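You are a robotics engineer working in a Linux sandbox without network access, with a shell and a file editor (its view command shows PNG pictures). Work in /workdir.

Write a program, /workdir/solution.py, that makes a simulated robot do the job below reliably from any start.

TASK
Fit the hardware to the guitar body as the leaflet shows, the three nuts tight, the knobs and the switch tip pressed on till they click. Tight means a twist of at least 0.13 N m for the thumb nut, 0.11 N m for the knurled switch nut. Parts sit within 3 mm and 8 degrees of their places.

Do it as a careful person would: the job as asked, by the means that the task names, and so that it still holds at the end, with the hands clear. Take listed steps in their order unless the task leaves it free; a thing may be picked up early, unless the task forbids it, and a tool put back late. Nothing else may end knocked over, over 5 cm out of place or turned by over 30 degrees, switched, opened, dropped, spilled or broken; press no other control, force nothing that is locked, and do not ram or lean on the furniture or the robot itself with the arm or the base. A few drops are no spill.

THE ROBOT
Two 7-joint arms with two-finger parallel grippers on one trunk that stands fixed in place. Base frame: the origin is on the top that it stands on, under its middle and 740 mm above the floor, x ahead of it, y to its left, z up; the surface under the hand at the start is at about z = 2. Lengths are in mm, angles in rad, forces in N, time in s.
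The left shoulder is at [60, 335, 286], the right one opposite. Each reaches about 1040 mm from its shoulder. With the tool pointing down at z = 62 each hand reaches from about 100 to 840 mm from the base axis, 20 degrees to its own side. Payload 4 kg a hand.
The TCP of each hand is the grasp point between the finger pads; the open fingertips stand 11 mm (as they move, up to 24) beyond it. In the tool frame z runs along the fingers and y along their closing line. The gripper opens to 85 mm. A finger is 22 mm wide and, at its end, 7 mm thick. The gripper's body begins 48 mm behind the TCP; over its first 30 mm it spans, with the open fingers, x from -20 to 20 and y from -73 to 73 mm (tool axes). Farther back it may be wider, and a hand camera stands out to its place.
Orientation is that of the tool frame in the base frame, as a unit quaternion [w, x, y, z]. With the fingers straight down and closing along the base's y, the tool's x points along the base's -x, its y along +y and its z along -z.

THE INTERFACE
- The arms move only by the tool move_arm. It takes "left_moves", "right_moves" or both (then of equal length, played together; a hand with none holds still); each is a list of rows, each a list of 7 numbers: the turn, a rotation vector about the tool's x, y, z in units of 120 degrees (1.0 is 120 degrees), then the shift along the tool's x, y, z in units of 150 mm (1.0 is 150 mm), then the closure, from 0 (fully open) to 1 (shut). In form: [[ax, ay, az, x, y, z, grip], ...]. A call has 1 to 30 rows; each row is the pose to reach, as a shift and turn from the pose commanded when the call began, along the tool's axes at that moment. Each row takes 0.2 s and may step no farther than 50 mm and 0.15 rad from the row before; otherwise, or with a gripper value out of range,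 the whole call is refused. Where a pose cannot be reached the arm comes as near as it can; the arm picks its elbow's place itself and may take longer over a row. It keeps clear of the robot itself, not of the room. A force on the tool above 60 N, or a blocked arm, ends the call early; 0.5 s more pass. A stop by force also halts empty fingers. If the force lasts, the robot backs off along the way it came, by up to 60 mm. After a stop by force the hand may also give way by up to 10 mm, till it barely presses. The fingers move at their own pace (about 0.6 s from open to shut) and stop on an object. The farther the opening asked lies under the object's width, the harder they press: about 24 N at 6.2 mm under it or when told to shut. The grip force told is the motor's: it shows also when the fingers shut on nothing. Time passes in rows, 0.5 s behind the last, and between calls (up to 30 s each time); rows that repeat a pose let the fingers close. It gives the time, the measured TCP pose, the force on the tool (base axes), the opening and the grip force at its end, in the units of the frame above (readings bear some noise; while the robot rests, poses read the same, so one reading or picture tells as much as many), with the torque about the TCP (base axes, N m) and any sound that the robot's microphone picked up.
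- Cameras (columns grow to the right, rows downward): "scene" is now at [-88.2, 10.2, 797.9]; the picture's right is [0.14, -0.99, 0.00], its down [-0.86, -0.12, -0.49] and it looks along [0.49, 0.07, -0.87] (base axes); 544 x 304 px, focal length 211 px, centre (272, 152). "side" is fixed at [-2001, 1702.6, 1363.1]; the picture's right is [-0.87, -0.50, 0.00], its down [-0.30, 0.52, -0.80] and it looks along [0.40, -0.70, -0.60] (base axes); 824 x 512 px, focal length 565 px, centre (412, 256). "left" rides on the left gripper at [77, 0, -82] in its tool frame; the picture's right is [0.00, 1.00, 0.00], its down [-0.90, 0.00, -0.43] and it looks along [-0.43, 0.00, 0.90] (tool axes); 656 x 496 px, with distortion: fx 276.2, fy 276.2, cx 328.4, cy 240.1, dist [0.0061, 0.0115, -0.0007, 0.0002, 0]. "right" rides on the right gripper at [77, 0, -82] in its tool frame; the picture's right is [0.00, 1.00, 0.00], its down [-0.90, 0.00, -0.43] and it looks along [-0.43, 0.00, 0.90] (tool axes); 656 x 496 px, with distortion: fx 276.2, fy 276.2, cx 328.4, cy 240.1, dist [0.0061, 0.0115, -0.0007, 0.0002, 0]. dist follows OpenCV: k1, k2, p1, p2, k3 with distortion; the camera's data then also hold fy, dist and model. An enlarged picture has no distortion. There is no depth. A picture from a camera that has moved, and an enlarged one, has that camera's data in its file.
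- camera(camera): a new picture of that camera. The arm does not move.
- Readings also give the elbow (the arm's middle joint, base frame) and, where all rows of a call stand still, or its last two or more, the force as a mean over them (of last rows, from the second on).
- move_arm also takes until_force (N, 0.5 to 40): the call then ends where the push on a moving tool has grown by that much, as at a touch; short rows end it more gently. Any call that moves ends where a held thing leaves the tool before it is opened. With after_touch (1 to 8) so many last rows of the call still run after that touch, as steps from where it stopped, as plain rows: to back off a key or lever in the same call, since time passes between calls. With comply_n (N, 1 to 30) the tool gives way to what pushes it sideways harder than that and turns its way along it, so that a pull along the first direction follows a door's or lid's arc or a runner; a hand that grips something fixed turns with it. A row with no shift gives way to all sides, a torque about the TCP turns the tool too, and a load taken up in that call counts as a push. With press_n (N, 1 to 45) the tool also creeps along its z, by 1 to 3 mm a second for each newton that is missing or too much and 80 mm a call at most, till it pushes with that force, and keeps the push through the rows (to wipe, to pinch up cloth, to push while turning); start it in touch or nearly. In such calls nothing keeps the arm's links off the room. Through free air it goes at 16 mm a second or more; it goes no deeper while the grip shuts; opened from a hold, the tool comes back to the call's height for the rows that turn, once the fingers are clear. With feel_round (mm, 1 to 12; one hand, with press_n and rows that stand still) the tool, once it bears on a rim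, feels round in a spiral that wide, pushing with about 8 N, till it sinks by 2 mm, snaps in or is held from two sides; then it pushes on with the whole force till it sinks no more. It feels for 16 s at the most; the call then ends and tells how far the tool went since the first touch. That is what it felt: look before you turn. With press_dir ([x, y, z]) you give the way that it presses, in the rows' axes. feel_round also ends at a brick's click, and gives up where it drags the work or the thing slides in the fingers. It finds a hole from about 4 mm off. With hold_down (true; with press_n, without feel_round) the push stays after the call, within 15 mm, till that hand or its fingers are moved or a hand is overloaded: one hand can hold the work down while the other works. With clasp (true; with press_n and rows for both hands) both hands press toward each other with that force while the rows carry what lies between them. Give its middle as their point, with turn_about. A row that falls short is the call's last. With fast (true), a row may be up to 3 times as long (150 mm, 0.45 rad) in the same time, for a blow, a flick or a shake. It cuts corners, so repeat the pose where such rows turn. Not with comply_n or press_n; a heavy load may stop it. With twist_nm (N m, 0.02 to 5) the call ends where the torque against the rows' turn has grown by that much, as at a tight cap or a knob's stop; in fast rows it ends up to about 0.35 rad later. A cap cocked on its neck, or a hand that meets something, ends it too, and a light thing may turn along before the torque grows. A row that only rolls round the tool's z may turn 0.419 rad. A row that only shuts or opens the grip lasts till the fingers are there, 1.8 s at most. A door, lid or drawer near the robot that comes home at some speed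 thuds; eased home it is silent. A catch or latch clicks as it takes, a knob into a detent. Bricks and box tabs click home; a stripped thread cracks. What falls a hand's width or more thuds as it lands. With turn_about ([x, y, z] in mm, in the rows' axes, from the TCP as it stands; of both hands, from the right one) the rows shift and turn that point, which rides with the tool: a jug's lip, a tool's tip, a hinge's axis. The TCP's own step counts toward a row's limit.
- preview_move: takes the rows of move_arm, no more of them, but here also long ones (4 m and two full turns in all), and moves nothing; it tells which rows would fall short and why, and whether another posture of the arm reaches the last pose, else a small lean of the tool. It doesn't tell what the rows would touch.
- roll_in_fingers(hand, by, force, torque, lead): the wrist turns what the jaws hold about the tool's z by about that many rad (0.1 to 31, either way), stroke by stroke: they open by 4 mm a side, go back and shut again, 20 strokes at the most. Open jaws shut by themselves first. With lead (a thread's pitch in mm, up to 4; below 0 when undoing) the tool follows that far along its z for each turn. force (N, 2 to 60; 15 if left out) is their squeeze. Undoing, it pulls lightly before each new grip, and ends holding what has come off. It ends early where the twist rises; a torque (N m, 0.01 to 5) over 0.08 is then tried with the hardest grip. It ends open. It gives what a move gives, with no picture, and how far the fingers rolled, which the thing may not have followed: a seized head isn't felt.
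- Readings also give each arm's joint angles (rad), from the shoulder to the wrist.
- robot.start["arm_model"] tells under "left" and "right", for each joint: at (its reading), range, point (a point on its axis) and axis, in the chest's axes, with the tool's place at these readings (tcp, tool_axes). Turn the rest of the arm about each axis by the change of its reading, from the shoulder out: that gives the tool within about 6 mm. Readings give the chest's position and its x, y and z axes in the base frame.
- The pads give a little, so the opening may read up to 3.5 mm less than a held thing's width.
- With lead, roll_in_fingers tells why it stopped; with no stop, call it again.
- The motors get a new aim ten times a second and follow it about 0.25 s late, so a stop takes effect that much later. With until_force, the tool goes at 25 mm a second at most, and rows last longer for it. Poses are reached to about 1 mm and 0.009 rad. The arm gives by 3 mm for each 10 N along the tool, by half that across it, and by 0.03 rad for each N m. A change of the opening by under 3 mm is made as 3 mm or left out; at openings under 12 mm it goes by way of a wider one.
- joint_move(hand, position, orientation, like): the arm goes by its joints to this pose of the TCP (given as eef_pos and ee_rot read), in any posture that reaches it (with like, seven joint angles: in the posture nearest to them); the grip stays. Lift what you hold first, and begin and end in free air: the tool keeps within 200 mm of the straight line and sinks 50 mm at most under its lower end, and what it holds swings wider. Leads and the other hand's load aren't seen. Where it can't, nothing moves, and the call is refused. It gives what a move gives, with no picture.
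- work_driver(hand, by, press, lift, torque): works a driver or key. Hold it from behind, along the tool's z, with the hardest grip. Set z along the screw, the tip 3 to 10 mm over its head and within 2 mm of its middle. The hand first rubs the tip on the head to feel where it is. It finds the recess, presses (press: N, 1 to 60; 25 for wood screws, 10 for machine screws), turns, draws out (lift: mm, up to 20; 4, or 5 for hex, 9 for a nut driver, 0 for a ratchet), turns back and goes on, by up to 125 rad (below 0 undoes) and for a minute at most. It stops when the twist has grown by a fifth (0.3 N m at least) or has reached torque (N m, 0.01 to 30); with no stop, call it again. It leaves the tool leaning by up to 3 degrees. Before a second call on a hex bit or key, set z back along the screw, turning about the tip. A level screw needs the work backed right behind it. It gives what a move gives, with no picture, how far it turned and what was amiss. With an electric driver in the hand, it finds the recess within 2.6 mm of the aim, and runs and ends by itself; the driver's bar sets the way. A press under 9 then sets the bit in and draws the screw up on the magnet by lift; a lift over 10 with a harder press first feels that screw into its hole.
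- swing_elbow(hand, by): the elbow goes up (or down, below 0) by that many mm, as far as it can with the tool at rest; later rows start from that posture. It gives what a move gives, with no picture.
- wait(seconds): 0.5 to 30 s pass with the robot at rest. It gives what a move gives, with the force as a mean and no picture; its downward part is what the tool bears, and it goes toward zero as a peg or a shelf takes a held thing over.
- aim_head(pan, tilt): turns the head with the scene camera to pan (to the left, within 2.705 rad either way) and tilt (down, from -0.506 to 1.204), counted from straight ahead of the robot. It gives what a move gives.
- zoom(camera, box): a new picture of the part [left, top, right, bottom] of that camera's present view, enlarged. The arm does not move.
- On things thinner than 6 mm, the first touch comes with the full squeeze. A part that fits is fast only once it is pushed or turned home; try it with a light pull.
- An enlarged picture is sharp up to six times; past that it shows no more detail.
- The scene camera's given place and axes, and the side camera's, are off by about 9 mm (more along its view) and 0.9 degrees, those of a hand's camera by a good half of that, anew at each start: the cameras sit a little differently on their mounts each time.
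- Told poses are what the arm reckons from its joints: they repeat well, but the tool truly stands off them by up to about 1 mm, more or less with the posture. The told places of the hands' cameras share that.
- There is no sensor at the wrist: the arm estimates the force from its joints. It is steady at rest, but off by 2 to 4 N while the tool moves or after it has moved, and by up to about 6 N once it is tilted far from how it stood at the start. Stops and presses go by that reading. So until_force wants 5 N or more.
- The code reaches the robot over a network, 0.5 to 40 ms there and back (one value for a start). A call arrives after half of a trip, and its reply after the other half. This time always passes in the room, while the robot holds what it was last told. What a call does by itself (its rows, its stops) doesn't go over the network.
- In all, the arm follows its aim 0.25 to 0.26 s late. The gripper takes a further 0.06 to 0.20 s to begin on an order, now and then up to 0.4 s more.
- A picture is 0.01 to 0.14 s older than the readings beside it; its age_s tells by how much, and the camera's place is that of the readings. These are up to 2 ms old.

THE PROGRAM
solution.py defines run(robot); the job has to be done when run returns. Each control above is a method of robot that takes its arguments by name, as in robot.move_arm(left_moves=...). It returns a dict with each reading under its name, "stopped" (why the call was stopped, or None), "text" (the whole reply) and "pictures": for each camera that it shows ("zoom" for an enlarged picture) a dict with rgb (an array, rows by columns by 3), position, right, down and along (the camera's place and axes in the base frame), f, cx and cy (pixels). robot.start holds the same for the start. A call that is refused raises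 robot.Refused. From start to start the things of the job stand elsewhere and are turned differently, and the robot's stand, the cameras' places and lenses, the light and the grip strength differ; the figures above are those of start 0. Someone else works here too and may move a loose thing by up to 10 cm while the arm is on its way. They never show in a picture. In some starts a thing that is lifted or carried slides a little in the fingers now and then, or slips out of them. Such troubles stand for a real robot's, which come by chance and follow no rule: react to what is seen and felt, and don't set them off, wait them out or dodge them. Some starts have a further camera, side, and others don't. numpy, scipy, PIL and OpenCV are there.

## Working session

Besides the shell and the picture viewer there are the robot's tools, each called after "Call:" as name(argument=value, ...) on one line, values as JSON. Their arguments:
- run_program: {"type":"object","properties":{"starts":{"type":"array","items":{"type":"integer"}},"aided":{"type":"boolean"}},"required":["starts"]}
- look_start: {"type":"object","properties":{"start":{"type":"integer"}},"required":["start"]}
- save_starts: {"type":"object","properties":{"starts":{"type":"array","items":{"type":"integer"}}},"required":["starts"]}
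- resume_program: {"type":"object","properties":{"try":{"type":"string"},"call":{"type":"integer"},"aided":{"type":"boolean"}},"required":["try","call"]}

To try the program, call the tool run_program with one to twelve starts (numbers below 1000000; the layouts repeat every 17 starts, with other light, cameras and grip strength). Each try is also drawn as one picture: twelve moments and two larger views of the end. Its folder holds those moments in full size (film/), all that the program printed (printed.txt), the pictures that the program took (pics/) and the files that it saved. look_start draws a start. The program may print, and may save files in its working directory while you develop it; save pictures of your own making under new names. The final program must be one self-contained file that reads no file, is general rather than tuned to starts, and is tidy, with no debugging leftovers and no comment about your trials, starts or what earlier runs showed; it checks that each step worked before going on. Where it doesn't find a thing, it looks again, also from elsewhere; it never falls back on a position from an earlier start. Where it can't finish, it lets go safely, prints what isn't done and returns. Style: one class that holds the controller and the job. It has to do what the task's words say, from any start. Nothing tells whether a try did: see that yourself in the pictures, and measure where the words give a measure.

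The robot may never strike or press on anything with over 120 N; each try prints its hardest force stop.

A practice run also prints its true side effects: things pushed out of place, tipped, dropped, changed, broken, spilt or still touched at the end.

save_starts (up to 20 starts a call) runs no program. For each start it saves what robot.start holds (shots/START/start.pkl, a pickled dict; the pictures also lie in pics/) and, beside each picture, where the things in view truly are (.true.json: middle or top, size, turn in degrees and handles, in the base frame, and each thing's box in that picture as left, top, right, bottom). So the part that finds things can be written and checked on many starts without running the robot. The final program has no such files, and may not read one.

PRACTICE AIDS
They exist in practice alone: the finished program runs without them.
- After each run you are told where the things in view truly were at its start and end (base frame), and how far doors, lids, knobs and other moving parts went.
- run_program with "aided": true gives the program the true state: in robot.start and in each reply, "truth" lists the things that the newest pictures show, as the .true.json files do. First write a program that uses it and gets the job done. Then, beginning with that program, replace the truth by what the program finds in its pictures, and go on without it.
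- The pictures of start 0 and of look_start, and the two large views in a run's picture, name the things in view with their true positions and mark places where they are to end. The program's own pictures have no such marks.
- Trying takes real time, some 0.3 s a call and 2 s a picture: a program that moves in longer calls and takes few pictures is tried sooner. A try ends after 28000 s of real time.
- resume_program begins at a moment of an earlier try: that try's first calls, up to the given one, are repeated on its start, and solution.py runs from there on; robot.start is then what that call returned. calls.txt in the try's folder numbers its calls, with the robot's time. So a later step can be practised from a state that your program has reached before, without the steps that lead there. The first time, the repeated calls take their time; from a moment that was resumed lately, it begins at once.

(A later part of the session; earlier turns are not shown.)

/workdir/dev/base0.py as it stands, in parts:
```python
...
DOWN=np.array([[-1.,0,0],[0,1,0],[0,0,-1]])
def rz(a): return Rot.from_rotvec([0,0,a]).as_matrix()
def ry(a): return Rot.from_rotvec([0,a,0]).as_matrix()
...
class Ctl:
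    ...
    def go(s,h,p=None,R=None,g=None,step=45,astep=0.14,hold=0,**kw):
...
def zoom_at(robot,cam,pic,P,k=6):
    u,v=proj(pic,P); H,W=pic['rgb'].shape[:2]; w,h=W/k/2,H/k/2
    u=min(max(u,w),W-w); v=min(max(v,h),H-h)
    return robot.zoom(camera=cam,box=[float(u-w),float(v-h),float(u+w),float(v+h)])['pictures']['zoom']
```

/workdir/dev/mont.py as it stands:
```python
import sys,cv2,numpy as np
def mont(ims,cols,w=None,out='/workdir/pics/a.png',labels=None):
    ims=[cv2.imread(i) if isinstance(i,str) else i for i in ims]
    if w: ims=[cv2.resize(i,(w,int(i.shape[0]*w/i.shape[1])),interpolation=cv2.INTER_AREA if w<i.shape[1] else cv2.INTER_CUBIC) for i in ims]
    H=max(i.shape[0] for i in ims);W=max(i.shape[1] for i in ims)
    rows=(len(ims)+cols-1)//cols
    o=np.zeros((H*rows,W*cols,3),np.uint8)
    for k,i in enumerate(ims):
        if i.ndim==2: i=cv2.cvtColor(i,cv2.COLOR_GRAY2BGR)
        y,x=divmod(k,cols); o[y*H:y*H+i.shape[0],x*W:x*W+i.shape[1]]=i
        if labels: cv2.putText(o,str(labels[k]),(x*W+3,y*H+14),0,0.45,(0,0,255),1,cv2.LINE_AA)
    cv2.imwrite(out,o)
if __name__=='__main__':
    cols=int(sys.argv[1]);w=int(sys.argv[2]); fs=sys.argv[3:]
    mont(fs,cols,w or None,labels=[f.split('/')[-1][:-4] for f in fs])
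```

Call:
run_program(starts=[0])

```text
start 0: the program ran to its end; ended at 6 s after 12 calls; force stops 0; side effects: none; picture: runs/004_start0/film.png
truly, at the start (base frame, mm): guitar body middle [365.0, 7.0, 37.0], turned -90.0 degrees; humbucker middle [565.0, -281.0, 13.0], turned 40.0 degrees; pickup ring middle [361.0, -260.0, 22.0], turned -179.0 degrees; humbucker middle [208.0, -295.0, 26.0], turned 55.0 degrees; pickup ring middle [446.0, -422.0, 15.0], turned 22.0 degrees; bridge post middle [362.0, 259.0, 20.0], turned -51.0 degrees; bridge middle [164.0, 357.0, 7.0], turned -163.0 degrees; tailpiece middle [282.0, 469.0, 7.0], turned 136.0 degrees; switch ring middle [483.0, -279.0, 27.0], turned -90.0 degrees; thumb nut middle [155.0, 195.0, 6.0], turned -21.0 degrees; black volume knob middle [293.0, 346.0, 27.0], turned -16.0 degrees; cream tone knob middle [565.0, 312.0, 9.0], turned 156.0 degrees; thumb nut middle [182.0, 128.0, 6.0], turned -76.0 degrees; black volume knob middle [413.0, 245.0, 10.0], turned 122.0 degrees; cream tone knob middle [253.0, 335.0, 27.0], turned 21.0 degrees; knurled switch nut middle [216.0, -409.0, 4.0], turned -21.0 degrees
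truly, at the end (base frame, mm): guitar body middle [365.0, 7.0, 37.0], turned -90.0 degrees; humbucker middle [565.0, -281.0, 13.0], turned 40.0 degrees; pickup ring middle [361.0, -260.0, 22.0], turned -179.0 degrees; humbucker middle [208.0, -295.0, 26.0], turned 55.0 degrees; pickup ring middle [446.0, -422.0, 15.0], turned 22.0 degrees; bridge post middle [362.0, 259.0, 20.0], turned -51.0 degrees; bridge middle [164.0, 357.0, 7.0], turned -163.0 degrees; tailpiece middle [282.0, 469.0, 7.0], turned 136.0 degrees; switch ring middle [483.0, -279.0, 27.0], turned -90.0 degrees; black volume knob middle [293.0, 346.0, 27.0], turned -16.0 degrees; cream tone knob middle [565.0, 312.0, 9.0], turned 156.0 degrees; black volume knob middle [413.0, 245.0, 10.0], turned 122.0 degrees; cream tone knob middle [253.0, 335.0, 27.0], turned 21.0 degrees; switch tip middle [452.0, -235.0, 6.0], turned 78.0 degrees; guitar leaflet middle [634.0, 10.0, 133.0], turned -90.0 degrees; knob board middle [375.0, 335.0, 9.0], turned -90.0 degrees
```

```bash
cd /workdir; python3 - <<'EOF'
import sys,glob,cv2; sys.path.insert(0,'dev')
from mont import mont
fs=sorted(glob.glob('runs/004_start0/pics/*zoom.png'))
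mont([cv2.imread(f)[::-1,::-1].copy() for f in fs],3,600)
EOF
```

```text
(no output)
```

View /workdir/pics/a.png

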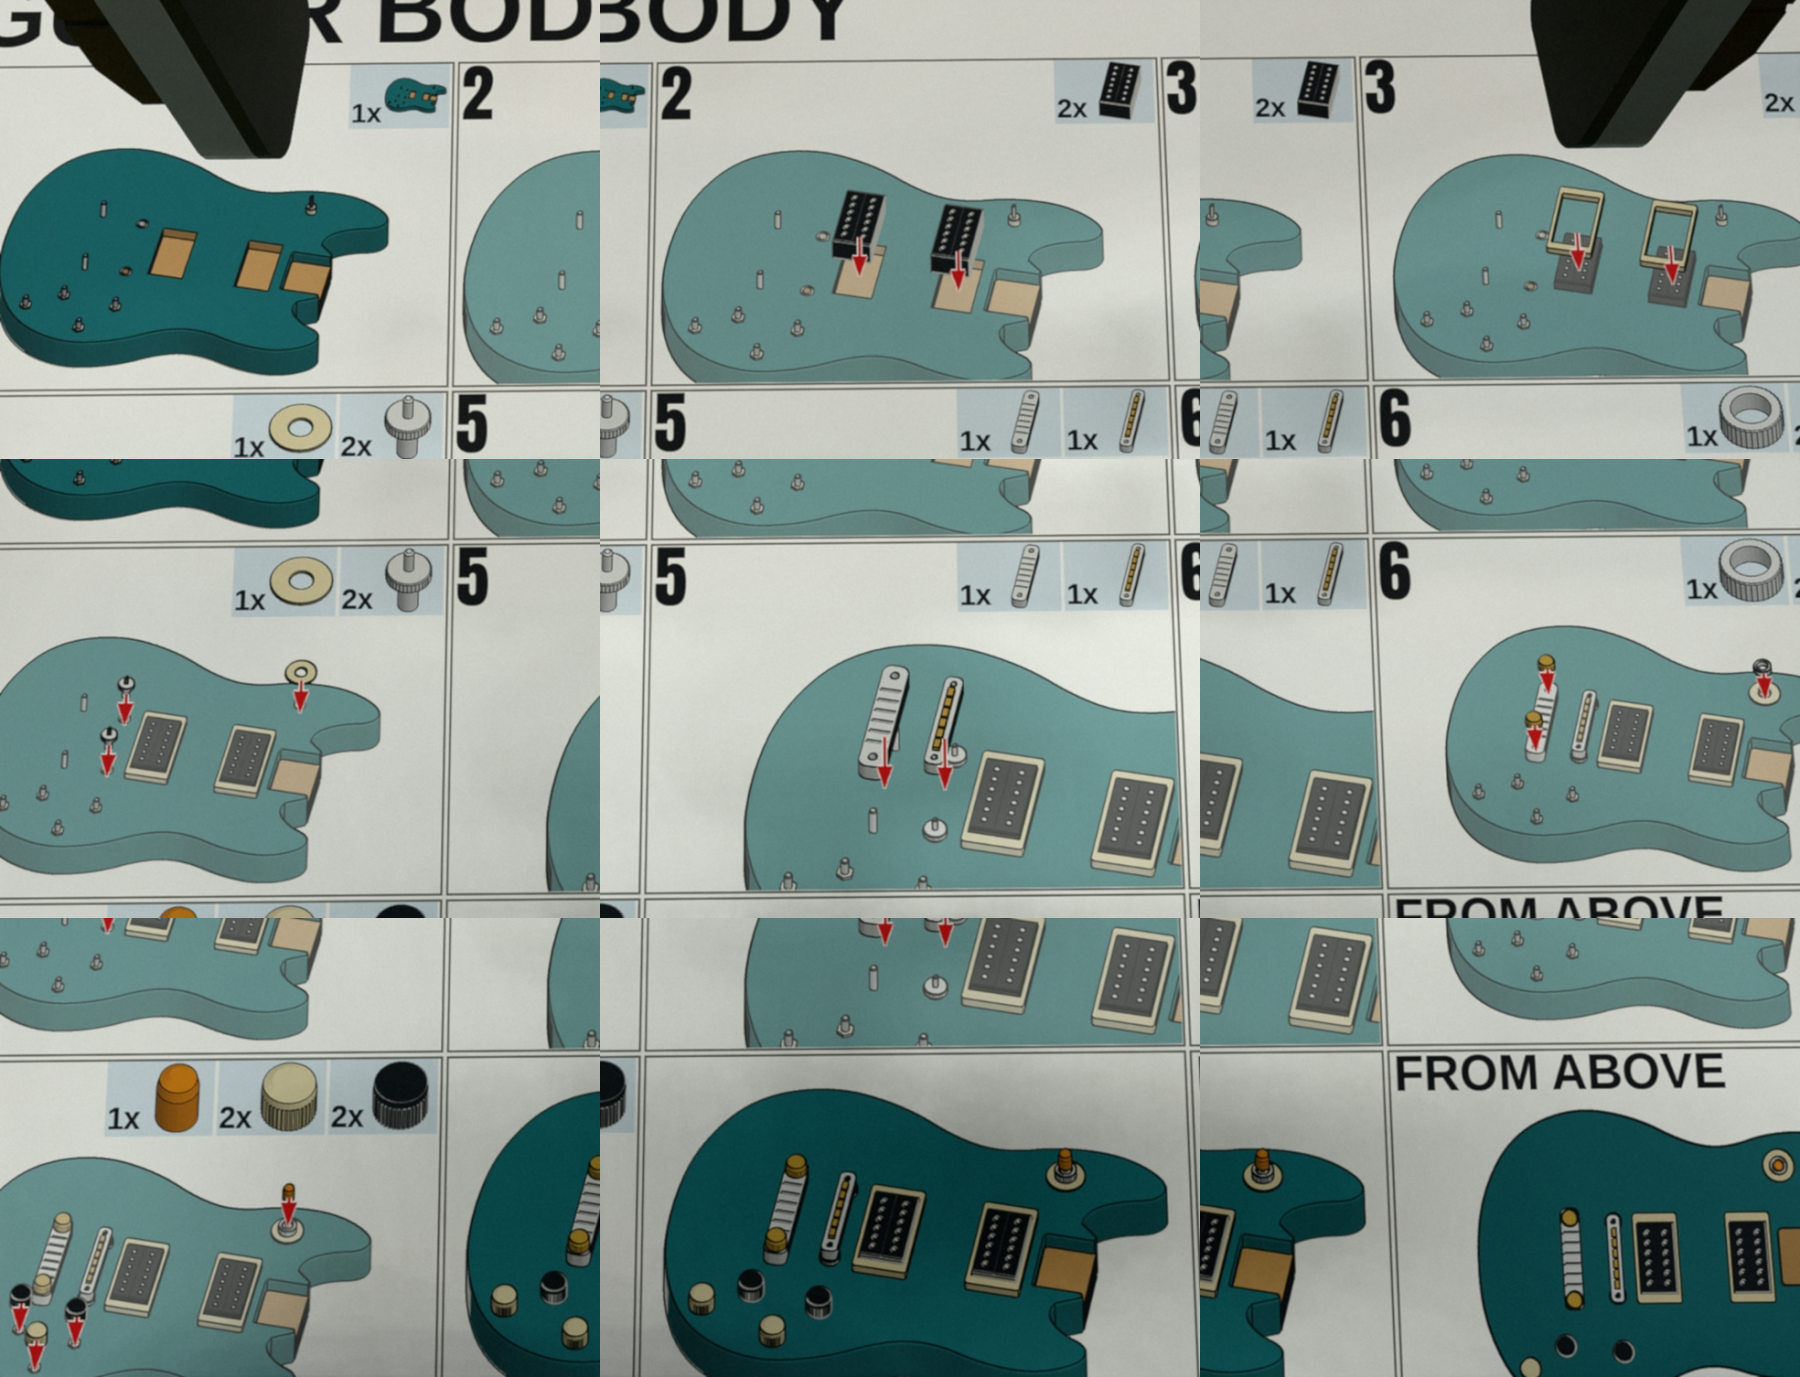

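```bash
cd /workdir; python3 - <<'EOF'
import sys,glob,cv2,pickle; sys.path.insert(0,'dev')
from mont import mont
ims=[];
for s in range(17):
    d=pickle.load(open(f'shots/{s}/start.pkl','rb'))
    ims.append(d['pictures']['scene']['rgb'][...,::-1].copy())
    print(s,d['left_eef_pos'],d['left_ee_rot'],d['right_eef_pos'],d['right_ee_rot'],d['head pan, tilt'],d['chest position'],list(d['pictures']),d['pictures']['left']['f'],d['pictures']['left']['rgb'].shape,d['pictures']['scene']['f'])
mont(ims,3,None,labels=range(17))
EOF
```

```text
0 [427.3, 170.1, 353.7] [0.0, 0.0, 1.0, 0.0] [364.4, -92.5, 363.3] [0.0, 0.0, 1.0, 0.0] [0.141, 1.054] [-0.1, -0.0, 285.9] ['scene', 'right', 'left', 'side'] 276.2 (496, 656, 3) 211.1
1 [409.8, 528.4, 331.2] [0.0, 0.0, 1.0, 0.0] [369.3, 71.3, 363.8] [0.0, 0.0, 1.0, 0.0] [0.429, 1.026] [-0.1, 0.2, 285.8] ['scene', 'right', 'left', 'side'] 276.2 (496, 656, 3) 221.6
2 [382.8, 254.7, 309.8] [0.0, 0.0, 1.0, 0.0] [452.0, -85.7, 268.7] [0.001, 0.0, 1.0, 0.0] [-0.031, 1.058] [-0.1, 0.0, 285.8] ['scene', 'right', 'left', 'side'] 276.2 (496, 656, 3) 206.0
3 [330.6, 721.8, 307.9] [0.0, 0.001, 1.0, 0.001] [361.9, -100.6, 342.4] [-0.001, -0.001, 1.0, 0.0] [0.115, 1.096] [-0.0, -0.1, 285.7] ['scene', 'right', 'left', 'side'] 276.2 (496, 656, 3) 226.0
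4 [538.8, 483.0, 265.6] [0.001, -0.001, 1.0, 0.0] [373.7, -45.1, 356.8] [0.0, 0.0, 1.0, 0.0] [0.087, 1.056] [-0.1, -0.1, 285.8] ['scene', 'right', 'left', 'side'] 276.2 (496, 656, 3) 245.1
5 [462.9, 284.4, 271.7] [0.0, 0.0, 1.0, 0.0] [453.3, -78.6, 310.1] [0.0, 0.0, 1.0, 0.0] [0.342, 0.93] [-0.1, 0.0, 285.8] ['scene', 'right', 'left', 'side'] 276.2 (496, 656, 3) 219.0
6 [448.1, 308.4, 318.6] [0.001, -0.001, 1.0, 0.0] [376.0, -16.4, 280.5] [0.0, 0.0, 1.0, 0.0] [0.208, 1.086] [-0.1, 0.1, 285.8] ['scene', 'right', 'left', 'side'] 276.2 (496, 656, 3) 240.6
7 [422.7, 181.5, 357.0] [0.0, 0.0, 1.0, 0.0] [441.9, -126.6, 298.6] [0.0, 0.0, 1.0, 0.0] [-0.007, 1.066] [-0.0, -0.1, 285.9] ['scene', 'right', 'left', 'side'] 276.2 (496, 656, 3) 215.2
8 [440.3, 132.1, 315.4] [0.001, -0.001, 1.0, 0.0] [432.4, -154.8, 288.8] [-0.001, -0.001, 1.0, 0.0] [0.023, 1.11] [0.0, 0.0, 285.8] ['scene', 'right', 'left', 'side'] 276.2 (496, 656, 3) 221.4
9 [398.9, 229.6, 314.3] [0.001, -0.001, 1.0, 0.0] [442.9, -124.4, 311.6] [0.0, 0.0, 1.0, 0.0] [0.072, 1.061] [-0.2, 0.0, 285.9] ['scene', 'right', 'left', 'side'] 276.2 (496, 656, 3) 250.3
10 [452.7, 81.3, 298.3] [0.0, -0.001, 1.0, 0.0] [473.8, -266.6, 342.3] [0.001, 0.0, 1.0, 0.0] [-0.155, 1.185] [-0.2, -0.0, 285.8] ['scene', 'right', 'left', 'side'] 276.2 (496, 656, 3) 243.2
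11 [389.6, 244.2, 360.2] [0.0, -0.001, 1.0, 0.001] [434.9, -148.6, 289.2] [0.0, 0.0, 1.0, 0.0] [0.148, 1.068] [-0.3, -0.0, 286.0] ['scene', 'right', 'left', 'side'] 276.2 (496, 656, 3) 231.8
12 [475.1, 263.4, 261.2] [-0.001, 0.001, 1.0, 0.0] [441.6, -128.0, 276.5] [0.0, 0.001, 1.0, 0.0] [0.098, 1.073] [0.1, -0.1, 285.6] ['scene', 'right', 'left', 'side'] 276.2 (496, 656, 3) 193.1
13 [419.6, 189.9, 264.7] [-0.001, -0.002, 1.0, 0.0] [368.5, -75.3, 332.2] [0.0, 0.0, 1.0, 0.0] [0.108, 1.063] [-0.1, -0.1, 285.8] ['scene', 'right', 'left', 'side'] 276.2 (496, 656, 3) 190.7
14 [459.6, -3.0, 364.5] [0.0, 0.0, 1.0, 0.0] [167.1, -662.3, 350.0] [0.0, 0.0, 1.0, 0.0] [-0.829, 1.08] [-0.2, 0.1, 285.9] ['scene', 'right', 'left', 'side'] 276.2 (496, 656, 3) 217.6
15 [434.8, 148.9, 357.3] [0.0, 0.0, 1.0, 0.0] [482.3, -250.8, 334.4] [0.001, 0.0, 1.0, 0.0] [-0.279, 1.007] [0.1, -0.0, 285.9] ['scene', 'right', 'left', 'side'] 276.2 (496, 656, 3) 245.4
16 [453.8, -73.2, 363.4] [0.0, 0.0, 1.0, 0.0] [424.0, -490.1, 331.6] [-0.001, 0.0, 1.0, 0.0] [-0.374, 1.086] [0.0, -0.0, 285.7] ['scene', 'right', 'left', 'side'] 276.2 (496, 656, 3) 198.2
```

View /workdir/pics/a.png

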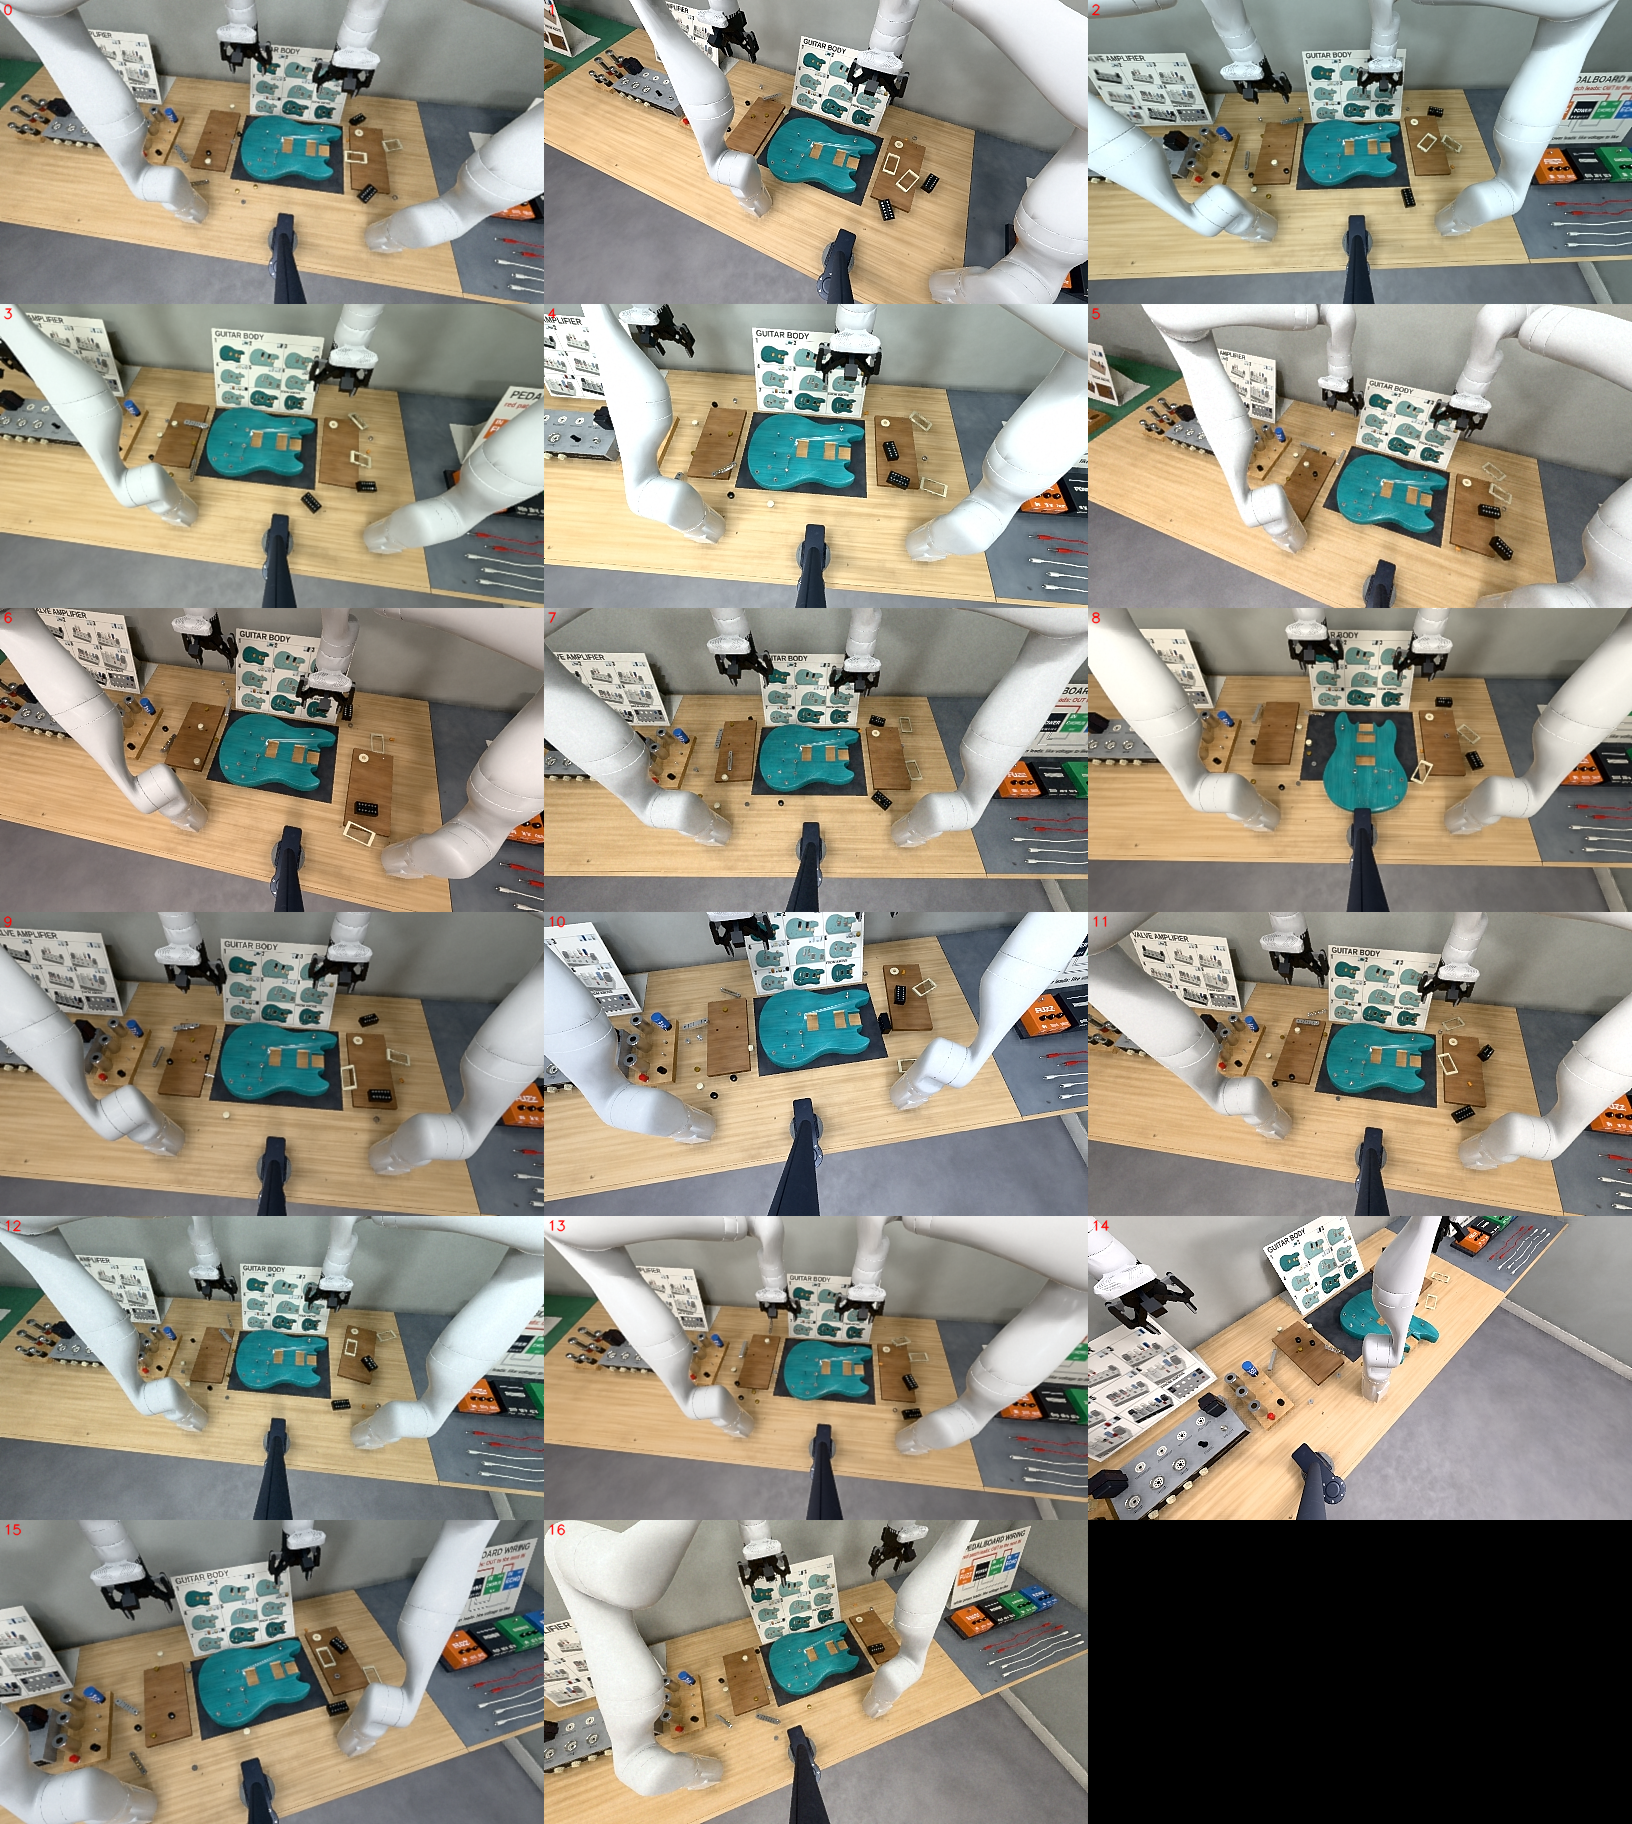

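```bash
cd /workdir; python3 - <<'EOF'
import json,glob
ab={'guitar body':'BODY','humbucker':'hb','pickup ring':'ring','bridge post':'post','bridge':'br','tailpiece':'tail','switch ring':'sring','thumb nut':'tn','black volume knob':'bk','cream tone knob':'ck','knurled switch nut':'kn','switch tip':'tip'}
for s in range(17):
    d={}
    for f in glob.glob(f'/workdir/shots/{s}/pics/*.true.json'):
        for t in json.load(open(f))['things']:
            if t['name'] in ab: d[(t['name'],tuple(t['centre']))]=t
    print(s,' '.join(f"{ab[t['name']]}({t['centre'][0]:.0f},{t['centre'][1]:.0f},{t['centre'][2]:.0f}{' T%d'%t['tilt'] if t['tilt']>1 else ''})" for t in sorted(d.values(),key=lambda t:list(ab).index(t['name']))))
EOF
```

```text
0 BODY(365,7,37) hb(565,-281,13) hb(208,-295,26 T20) ring(361,-260,22) ring(446,-422,15 T12) post(362,259,20) br(164,357,7) tail(282,469,7) sring(483,-279,27) tn(155,195,6) tn(182,128,6) bk(293,346,27) bk(413,245,10 T7) ck(565,312,9) ck(253,335,27) kn(216,-409,4)
1 BODY(329,201,37) hb(216,-102,23 T16) hb(388,-231,13) ring(405,-74,22) ring(358,-148,22) post(579,629,16) br(150,466,7) tail(534,538,20 T16) sring(505,-80,27) tn(423,505,24) tn(394,559,24) bk(463,637,9) bk(295,631,9) ck(199,645,9) ck(484,440,11 T149) kn(583,-140,4)
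2 BODY(364,7,37) hb(573,-393,13) hb(153,-198,13) ring(394,-315,22) ring(389,-426,14 T12) post(546,440,16) post(596,260,16) br(337,457,7) tail(533,289,21 T28) sring(503,-276,27) tn(459,417,6) bk(266,422,9) bk(273,277,27) ck(204,396,9) ck(311,330,27) kn(603,-265,4)
3 BODY(364,107,37) hb(149,-103,13) hb(230,-297,24 T17) ring(341,-285,20 T20) ring(531,-287,13 T24) post(417,511,20) br(219,348,7) tail(413,384,25) sring(487,-177,27) tn(191,425,6) tn(326,372,24) bk(155,500,9) bk(251,522,9) ck(404,472,27) ck(353,524,9) kn(455,-337,4)
4 BODY(350,51,37) hb(262,-270,31) hb(376,-252,31) ring(537,-388,14 T12) ring(259,-401,4) post(569,368,16) br(256,331,25) tail(186,491,7) sring(504,-241,27) tn(404,346,24) bk(170,291,9) bk(548,450,9) ck(449,499,9) ck(150,153,9) kn(372,-387,4) tip(563,-172,6 T88)
5 BODY(337,51,37) hb(380,-312,31) hb(259,-352,26 T21) ring(594,-343,4) ring(483,-361,16 T14) post(554,397,16) br(443,308,7 T90) tail(449,467,10 T90) sring(483,-229,27) bk(435,386,9) bk(315,369,27) ck(385,504,9) ck(347,426,27) kn(426,-377,4)
6 BODY(347,104,37) hb(600,-143,13) hb(195,-225,31) ring(115,-210,16 T23) ring(474,-268,4) post(609,373,16) post(657,411,16) br(310,527,17 T25) tail(533,347,11 T84) sring(388,-212,27) tn(368,351,6) tn(495,430,24) bk(377,571,9) ck(403,422,27) ck(253,383,27) kn(542,-162,4)
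7 BODY(365,7,37) hb(562,-300,13) hb(178,-265,13) ring(549,-433,4) ring(312,-418,4) post(301,471,16) br(339,337,25) tail(460,416,7) sring(483,-279,27) tn(528,369,24) bk(573,295,9) bk(167,117,9) ck(262,343,27) ck(154,354,9) kn(428,-394,9 T90) tip(510,-215,8 T87)
8 BODY(283,-10,37) hb(575,-358,13) hb(287,-433,13) ring(414,-438,4) ring(233,-223,17 T15) post(259,185,18) br(507,211,9) tail(502,458,10 T90) sring(483,-279,27) tn(312,213,8) bk(359,444,9) bk(170,297,9) ck(435,266,9) ck(359,218,11) kn(393,-339,22) tip(331,-235,6 T88)
9 BODY(364,7,37) hb(253,-332,31) hb(587,-338,13) ring(319,-239,17 T34) ring(419,-427,14 T12) post(434,243,16) post(292,253,9 T71) br(354,458,7) tail(482,379,25) sring(474,-281,27) tn(340,317,24) tn(427,342,24) bk(355,270,27) bk(326,399,27) ck(146,427,11 T86) ck(152,167,9)
10 BODY(357,-90,37) hb(326,-332,20 T85) hb(431,-417,31) ring(155,-385,4) ring(455,-525,22) post(368,375,16) post(375,334,16) br(567,223,7) tail(433,349,17 T11) sring(550,-431,27) tn(477,240,24) tn(259,345,6) bk(155,286,9) bk(206,221,9) ck(308,153,11 T89) ck(194,331,9)
11 BODY(364,7,37) hb(448,-405,25 T21) hb(187,-304,13) ring(596,-292,4) ring(378,-254,22) post(180,141,16) br(577,315,7) tail(499,335,25) sring(483,-279,27) tn(462,252,6) tn(424,432,6) bk(238,329,27) bk(208,392,9) ck(453,367,27) ck(324,456,9) kn(545,-234,4 T180)
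12 BODY(365,7,37) hb(375,-387,31) hb(175,-252,13) ring(461,-316,22) ring(561,-507,4) br(590,303,7) tail(470,293,25) sring(558,-342,27) tn(400,243,7 T165) bk(441,458,9) ck(307,461,11 T86)
13 BODY(344,-7,37) hb(171,-361,13) hb(309,-366,31) ring(467,-440,4) ring(551,-362,15 T16) post(312,246,16) br(592,330,7) tail(431,435,10 T90) sring(483,-279,27) tn(208,324,6) tn(167,298,6) bk(235,401,27) bk(177,372,9) ck(311,446,9) ck(481,319,27) kn(184,-297,4)
14 BODY(220,-594,37) hb(553,-1002,13) hb(406,-841,31) ring(164,-864,4) ring(229,-1042,4) post(194,-276,16) post(191,-131,16) br(291,-346,21 T27) tail(440,-138,10 T90) sring(489,-857,27) tn(166,-384,6) tn(393,-246,24) bk(435,-269,27) bk(381,-301,27) ck(466,-356,10 T7) ck(550,-252,9)
15 BODY(365,-93,37) hb(175,-333,13) hb(416,-445,31) ring(383,-376,22) ring(260,-518,4) post(118,165,16) post(477,143,16) br(186,334,7) tail(391,369,7) sring(483,-379,27) tn(254,279,24) tn(514,258,24) bk(302,333,9) bk(305,217,27) ck(592,244,9) ck(185,-12,9)
16 BODY(365,-193,37) hb(291,-465,31) hb(191,-558,13) ring(228,-634,4) ring(388,-650,4) post(289,46,16) br(224,253,7 T90) tail(165,88,7) sring(483,-479,27) tn(260,110,24) bk(498,50,9) bk(406,234,9) ck(355,222,9) ck(468,109,27) kn(547,-590,4) tip(602,-520,6 T88)
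```

```bash
cd /workdir; cat >> dev/base0.py <<'EOF'
CAM=np.array([77.,0,-82]); ALONG=np.array([-0.4312,0,0.9023])
def view_pose(P,dist,R,upx=0.0):
    # TCP pose so that P lies dist ahead of the camera, upx rad above the picture's middle
    d=ry(upx)@ALONG
    return np.asarray(P,float)-R@(CAM+dist*d)
EOF
cat dev/base0.py > solution.py; cat >> solution.py <<'EOF'
def run(robot):
    c=Ctl(robot)
    print(robot.start['truth'])
    L=[[362,259,20],[164,357,7],[282,469,7],[155,195,6],[293,346,27],[253,335,27],[113,160,16]]
    Rr=[[565,-281,13],[361,-260,22],[483,-279,27],[216,-409,4],[452,-235,6],[208,-295,26]]
    out=[]
    for h,pts in(('left',L),('right',Rr)):
        for P in pts:
            R=DOWN
            p=view_pose(P,260,R)
            c.go(h,[p[0],p[1],max(p[2],200)],R)
            c.go(h,p,R,hold=3)
            r=robot.camera(camera=h); pic=r['pictures'][h]
            z=zoom_at(robot,h,pic,P,6)
            out.append((P,z,r['truth']))
        c.go(h,[350,330 if h=='left' else -330,330])
    print(r.keys()); print(r['truth'])
    pickle.dump(out,open('close.pkl','wb'))
EOF
```

```text
(no output)
```

Call:
run_program(starts=[0], aided=true)

```text
start 0: the program ran to its end; ended at 50 s after 54 calls; force stops 0; side effects: none; picture: runs/005_start0/film.png
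truly, at the start (base frame, mm): guitar body middle [365.0, 7.0, 37.0], turned -90.0 degrees; humbucker middle [565.0, -281.0, 13.0], turned 40.0 degrees; pickup ring middle [361.0, -260.0, 22.0], turned -179.0 degrees; humbucker middle [208.0, -295.0, 26.0], turned 55.0 degrees; pickup ring middle [446.0, -422.0, 15.0], turned 22.0 degrees; bridge post middle [362.0, 259.0, 20.0], turned -51.0 degrees; bridge middle [164.0, 357.0, 7.0], turned -163.0 degrees; tailpiece middle [282.0, 469.0, 7.0], turned 136.0 degrees; switch ring middle [483.0, -279.0, 27.0], turned -90.0 degrees; thumb nut middle [155.0, 195.0, 6.0], turned -21.0 degrees; black volume knob middle [293.0, 346.0, 27.0], turned -16.0 degrees; cream tone knob middle [565.0, 312.0, 9.0], turned 156.0 degrees; thumb nut middle [182.0, 128.0, 6.0], turned -76.0 degrees; black volume knob middle [413.0, 245.0, 10.0], turned 122.0 degrees; cream tone knob middle [253.0, 335.0, 27.0], turned 21.0 degrees; knurled switch nut middle [216.0, -409.0, 4.0], turned -21.0 degrees
truly, at the end (base frame, mm): guitar body middle [365.0, 7.0, 37.0], turned -90.0 degrees; humbucker middle [565.0, -281.0, 13.0], turned 40.0 degrees; pickup ring middle [361.0, -260.0, 22.0], turned -179.0 degrees; bridge post middle [113.0, 160.0, 16.0], turned -146.0 degrees; humbucker middle [208.0, -295.0, 26.0], turned 55.0 degrees; pickup ring middle [446.0, -422.0, 15.0], turned 22.0 degrees; bridge post middle [362.0, 259.0, 20.0], turned -51.0 degrees; bridge middle [164.0, 357.0, 7.0], turned -163.0 degrees; tailpiece middle [282.0, 469.0, 7.0], turned 136.0 degrees; switch ring middle [483.0, -279.0, 27.0], turned -90.0 degrees; thumb nut middle [155.0, 195.0, 6.0], turned -21.0 degrees; black volume knob middle [293.0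, 346.0, 27.0], turned -16.0 degrees; cream tone knob middle [565.0, 312.0, 9.0], turned 156.0 degrees; thumb nut middle [182.0, 128.0, 6.0], turned -76.0 degrees; black volume knob middle [413.0, 245.0, 10.0], turned 122.0 degrees; cream tone knob middle [253.0, 335.0, 27.0], turned 21.0 degrees
 335.0, 27.0], 'size': [22.0, 22.0, 18.0], 'yaw': 21.0, 'tilt': 0, 'foot_top_z': [18.0, 36.0]}, {'name': 'knurled switch nut', 'centre': [216.0, -409.0, 4.0], 'size': [19.0, 19.0, 8.0], 'yaw': -21.0, 'tilt': 0, 'foot_top_z': [0.0, 8.0]}]
dict_keys(['stopped', 'text', 'taken', 'truth', 'pictures'])
[{'name': 'guitar body', 'centre': [365.0, 7.0, 37.0], 'size': [414.0, 304.0, 70.0], 'yaw': -90.0, 'tilt': 0, 'foot_top_z': [2.0, 72.0]}, {'name': 'humbucker', 'centre': [565.0, -281.0, 13.0], 'size': [38.0, 70.0, 26.0], 'yaw': 40.0, 'tilt': 0, 'foot_top_z': [0.0, 26.0]}, {'name': 'pickup ring', 'centre': [361.0, -260.0, 22.0], 'size': [47.0, 90.0, 8.0], 'yaw': -179.0, 'tilt': 0, 'foot_top_z': [18.0, 26.0]}, {'name': 'bridge post', 'centre': [113.0, 160.0, 16.0], 'size': [18.0, 18.0, 32.0], 'yaw': -146.0, 'tilt': 0, 'foot_top_z': [0.0, 32.0]}, {'name': 'humbucker', 'centre': [208.0, -295.0, 26.0], 'size': [38.0, 70.0, 26.0], 'yaw': 55.0, 'tilt': 20, 'foot_top_z': [0.0, 52.0]}, {'name': 'pickup ring', 'centre': [446.0, -422.0, 15.0], 'size': [47.0, 90.0, 8.0], 'yaw': 22.0, 'tilt': 12, 'foot_top_z': [0.0, 29.0]}, {'name': 'bridge post', 'centre': [362.0, 259.0, 20.0], 'size': [18.0, 18.0, 32.0], 'yaw': -51.0, 'tilt': 1, 'foot_top_z': [4.0, 36.0]}, {'name': 'bridge', 'centre': [164.0, 357.0, 7.0], 'size': [14.0, 88.0, 15.0], 'yaw': -163.0, 'tilt': 0, 'foot_top_z': [0.0, 15.0]}, {'name': 'tailpiece', 'centre': [282.0, 469.0, 7.0], 'size': [20.0, 102.0, 14.0], 'yaw': 136.0, 'tilt': 0, 'foot_top_z':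 [0.0, 14.0]}, {'name': 'switch ring', 'centre': [483.0, -279.0, 27.0], 'size': [34.0, 34.0, 2.0], 'yaw': -90.0, 'tilt': 0, 'foot_top_z': [26.0, 28.0]}, {'name': 'thumb nut', 'centre': [155.0, 195.0, 6.0], 'size': [18.0, 18.0, 12.0], 'yaw': -21.0, 'tilt': 0, 'foot_top_z': [0.0, 12.0]}, {'name': 'black volume knob', 'centre': [293.0, 346.0, 27.0], 'size': [22.0, 22.0, 18.0], 'yaw': -16.0, 'tilt': 0, 'foot_top_z': [18.0, 36.0]}, {'name': 'cream tone knob', 'centre': [565.0, 312.0, 9.0], 'size': [22.0, 22.0, 18.0], 'yaw': 156.0, 'tilt': 0, 'foot_top_z': [0.0, 18.0]}, {'name': 'thumb nut', 'centre': [182.0, 128.0, 6.0], 'size': [18.0, 18.0, 12.0], 'yaw': -76.0, 'tilt': 0, 'foot_top_z': [0.0, 12.0]}, {'name': 'black volume knob', 'centre': [413.0, 245.0, 10.0], 'size': [22.0, 22.0, 18.0], 'yaw': 122.0, 'tilt': 7, 'foot_top_z': [0.0, 20.0]}, {'name': 'cream tone knob', 'centre': [253.0, 335.0, 27.0], 'size': [22.0, 22.0, 18.0], 'yaw': 21.0, 'tilt': 0, 'foot_top_z': [18.0, 36.0]}]
```

```bash
cd /workdir; ls runs/ runs/005*; python3 dev/mont.py 4 450 runs/005*/pics/*zoom.png
```

```text
runs/:
002_start0
003_start0
004_start0
005_start0

runs/005_start0:
calls.txt
close.pkl
film
film.png
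pics
printed.txt
solution.py
```

View /workdir/pics/a.png

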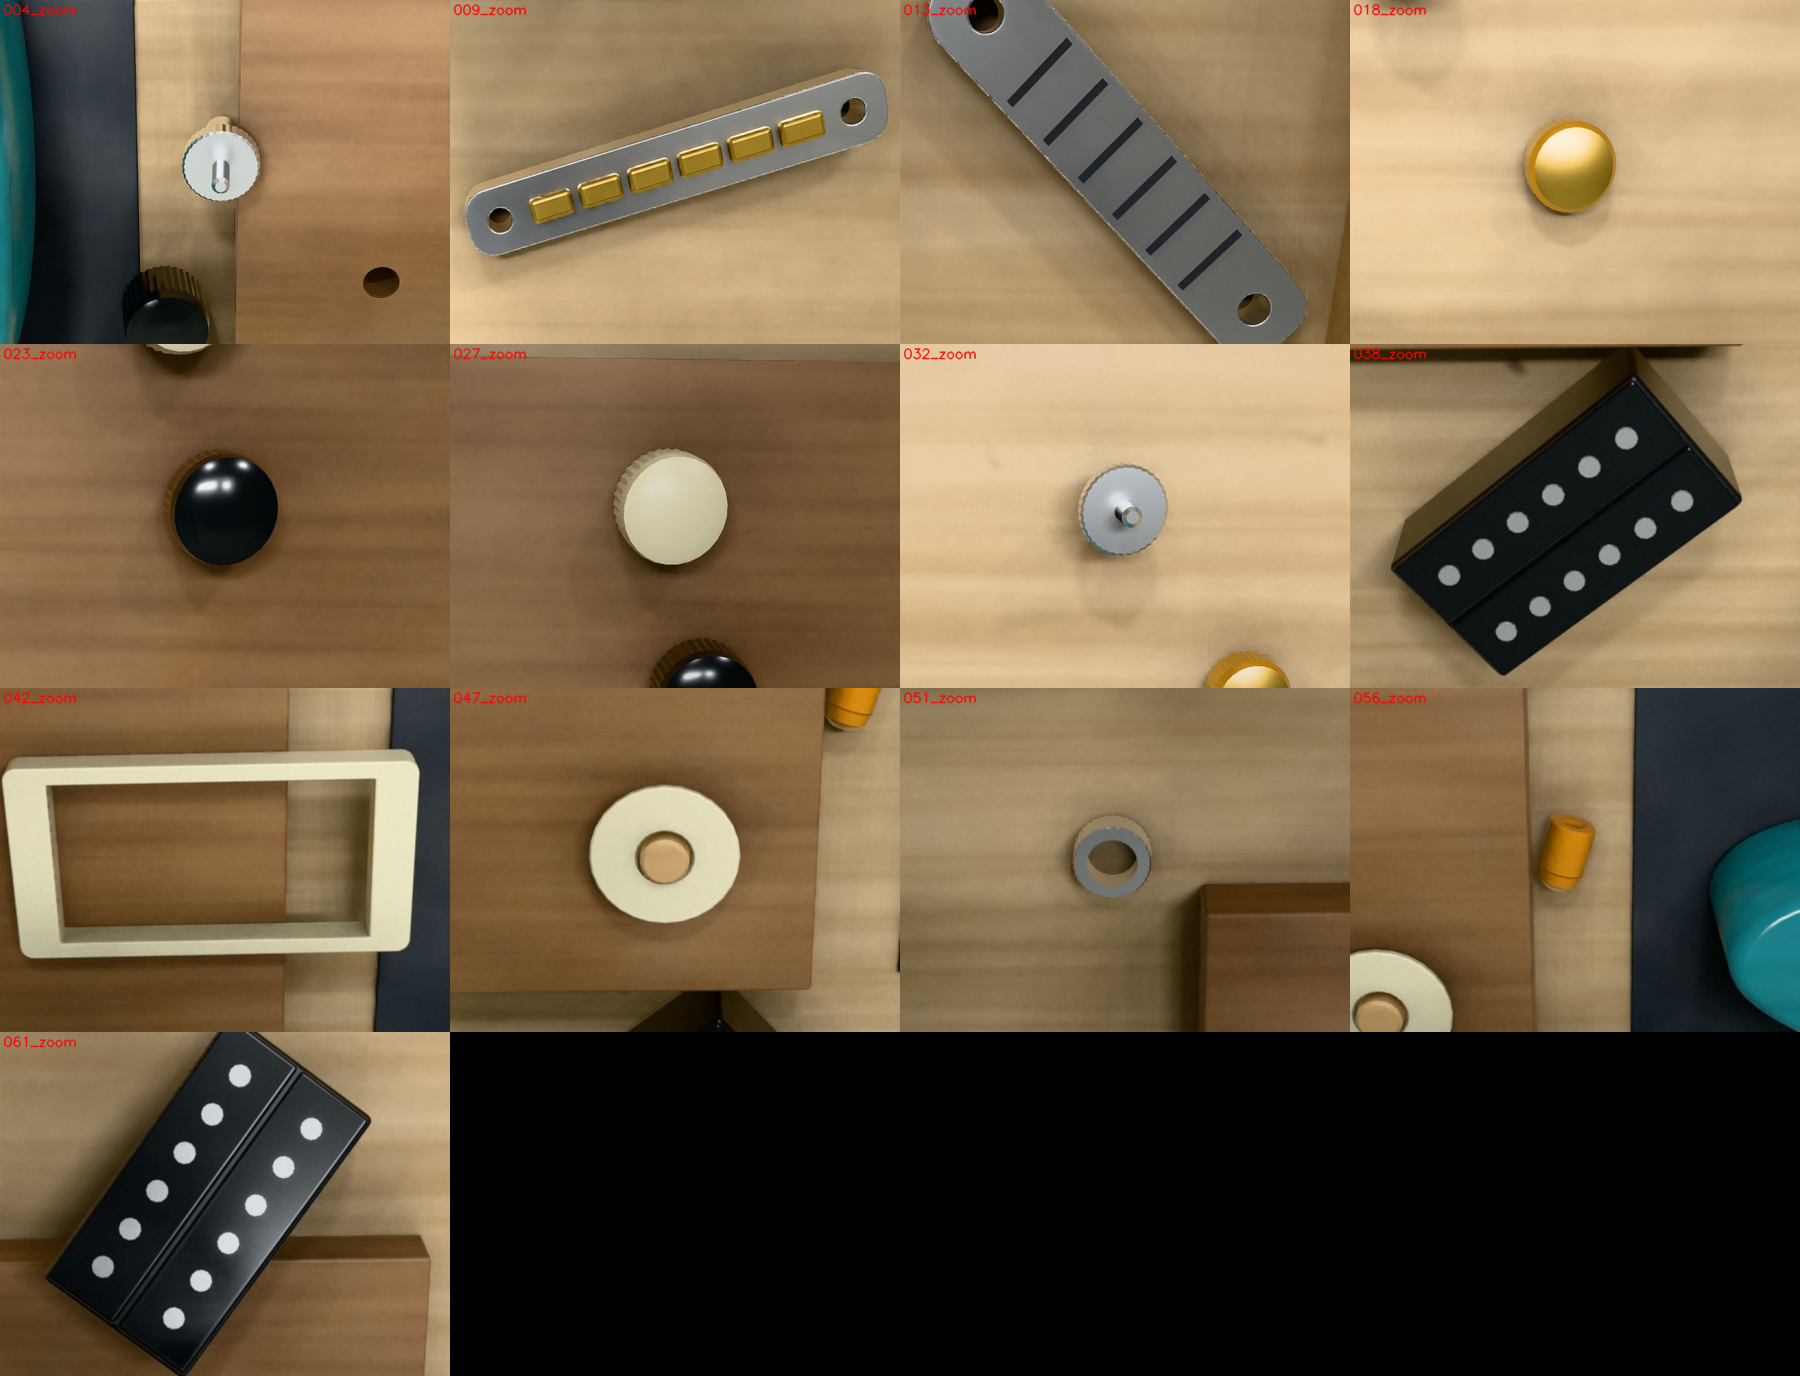

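```bash
cd /workdir; cat >> dev/base0.py <<'EOF'
def backproj(pic,u,v,z):
    d=pic['along']+pic['right']*(u-pic['cx'])/pic['f']+pic['down']*(v-pic['cy'])/pic['f']
    return pic['position']+d*(z-pic['position'][2])/d[2]
EOF
python3 - <<'EOF'
exec(open('/workdir/dev/base0.py').read())
d=pickle.load(open('/workdir/shots/0/start.pkl','rb'))
p=d['pictures']['right']
for n,uv in dict(pot1=(485,55),pot2=(535,75),pot3=(452,92),pot4=(497,100),b1=(443,137),b2=(440,196),s1=(475,137),s2=(469,197),sw=(314,231),c1=(408,165),c2=(339,166)).items(): print(n,backproj(p,*uv,47))
EOF
```

```text
pot1 [229.71  96.23  47.  ]
pot2 [250.52 163.25  47.  ]
pot3 [269.09  64.02  47.  ]
pot4 [278.14 123.45  47.  ]
b1 [322.76  62.2   47.  ]
b2 [404.88  72.44  47.  ]
s1 [322.76 105.45  47.  ]
s2 [406.41 115.69  47.  ]
sw [ 461.4  -115.31   47.  ]
c1 [359.88  19.5   47.  ]
c2 [361.26 -77.75  47.  ]
```

```bash
cd /workdir; cat dev/base0.py > solution.py; cat >> solution.py <<'EOF'
def run(robot):
    c=Ctl(robot)
    out=[]
    def shot(h,P,R,dist,k,upx=0,pts=None):
        p=view_pose(P,dist,R,upx)
        c.go(h,p,R,hold=3)
        pic=robot.camera(camera=h)['pictures'][h]
        for Q in (pts or [P]):
            z=zoom_at(robot,h,pic,Q,k)
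            out.append((h,Q,z,c.last))
    c.go('right',[350,-330,330])
    h='left'
    shot(h,[325,85,50],DOWN,200,4,0.1,[[325,85,50],[405,90,50],[250,115,50]])
    shot(h,[325,85,50],ry(-0.6)@DOWN,200,5,0.15,[[325,85,50],[270,62,50]])
    shot(h,[460,-115,55],DOWN,200,6,0.1)
    shot(h,[460,-115,55],ry(-0.6)@DOWN,200,6,0.15)
    shot(h,[365,20,46],DOWN,230,2.5,0.2,[[365,20,46],[365,-75,46]])
    shot(h,[365,20,46],rz(-1.57)@DOWN,230,2.5,0.0,[[365,20,46],[365,-75,46]])
    c.go(h,[350,200,330],DOWN)
    shot(h,[113,160,16],rz(-1.57)@ry(-0.6)@DOWN,200,6,0.15)
    pickle.dump(out,open('close.pkl','wb'))
EOF
```

```text
(no output)
```

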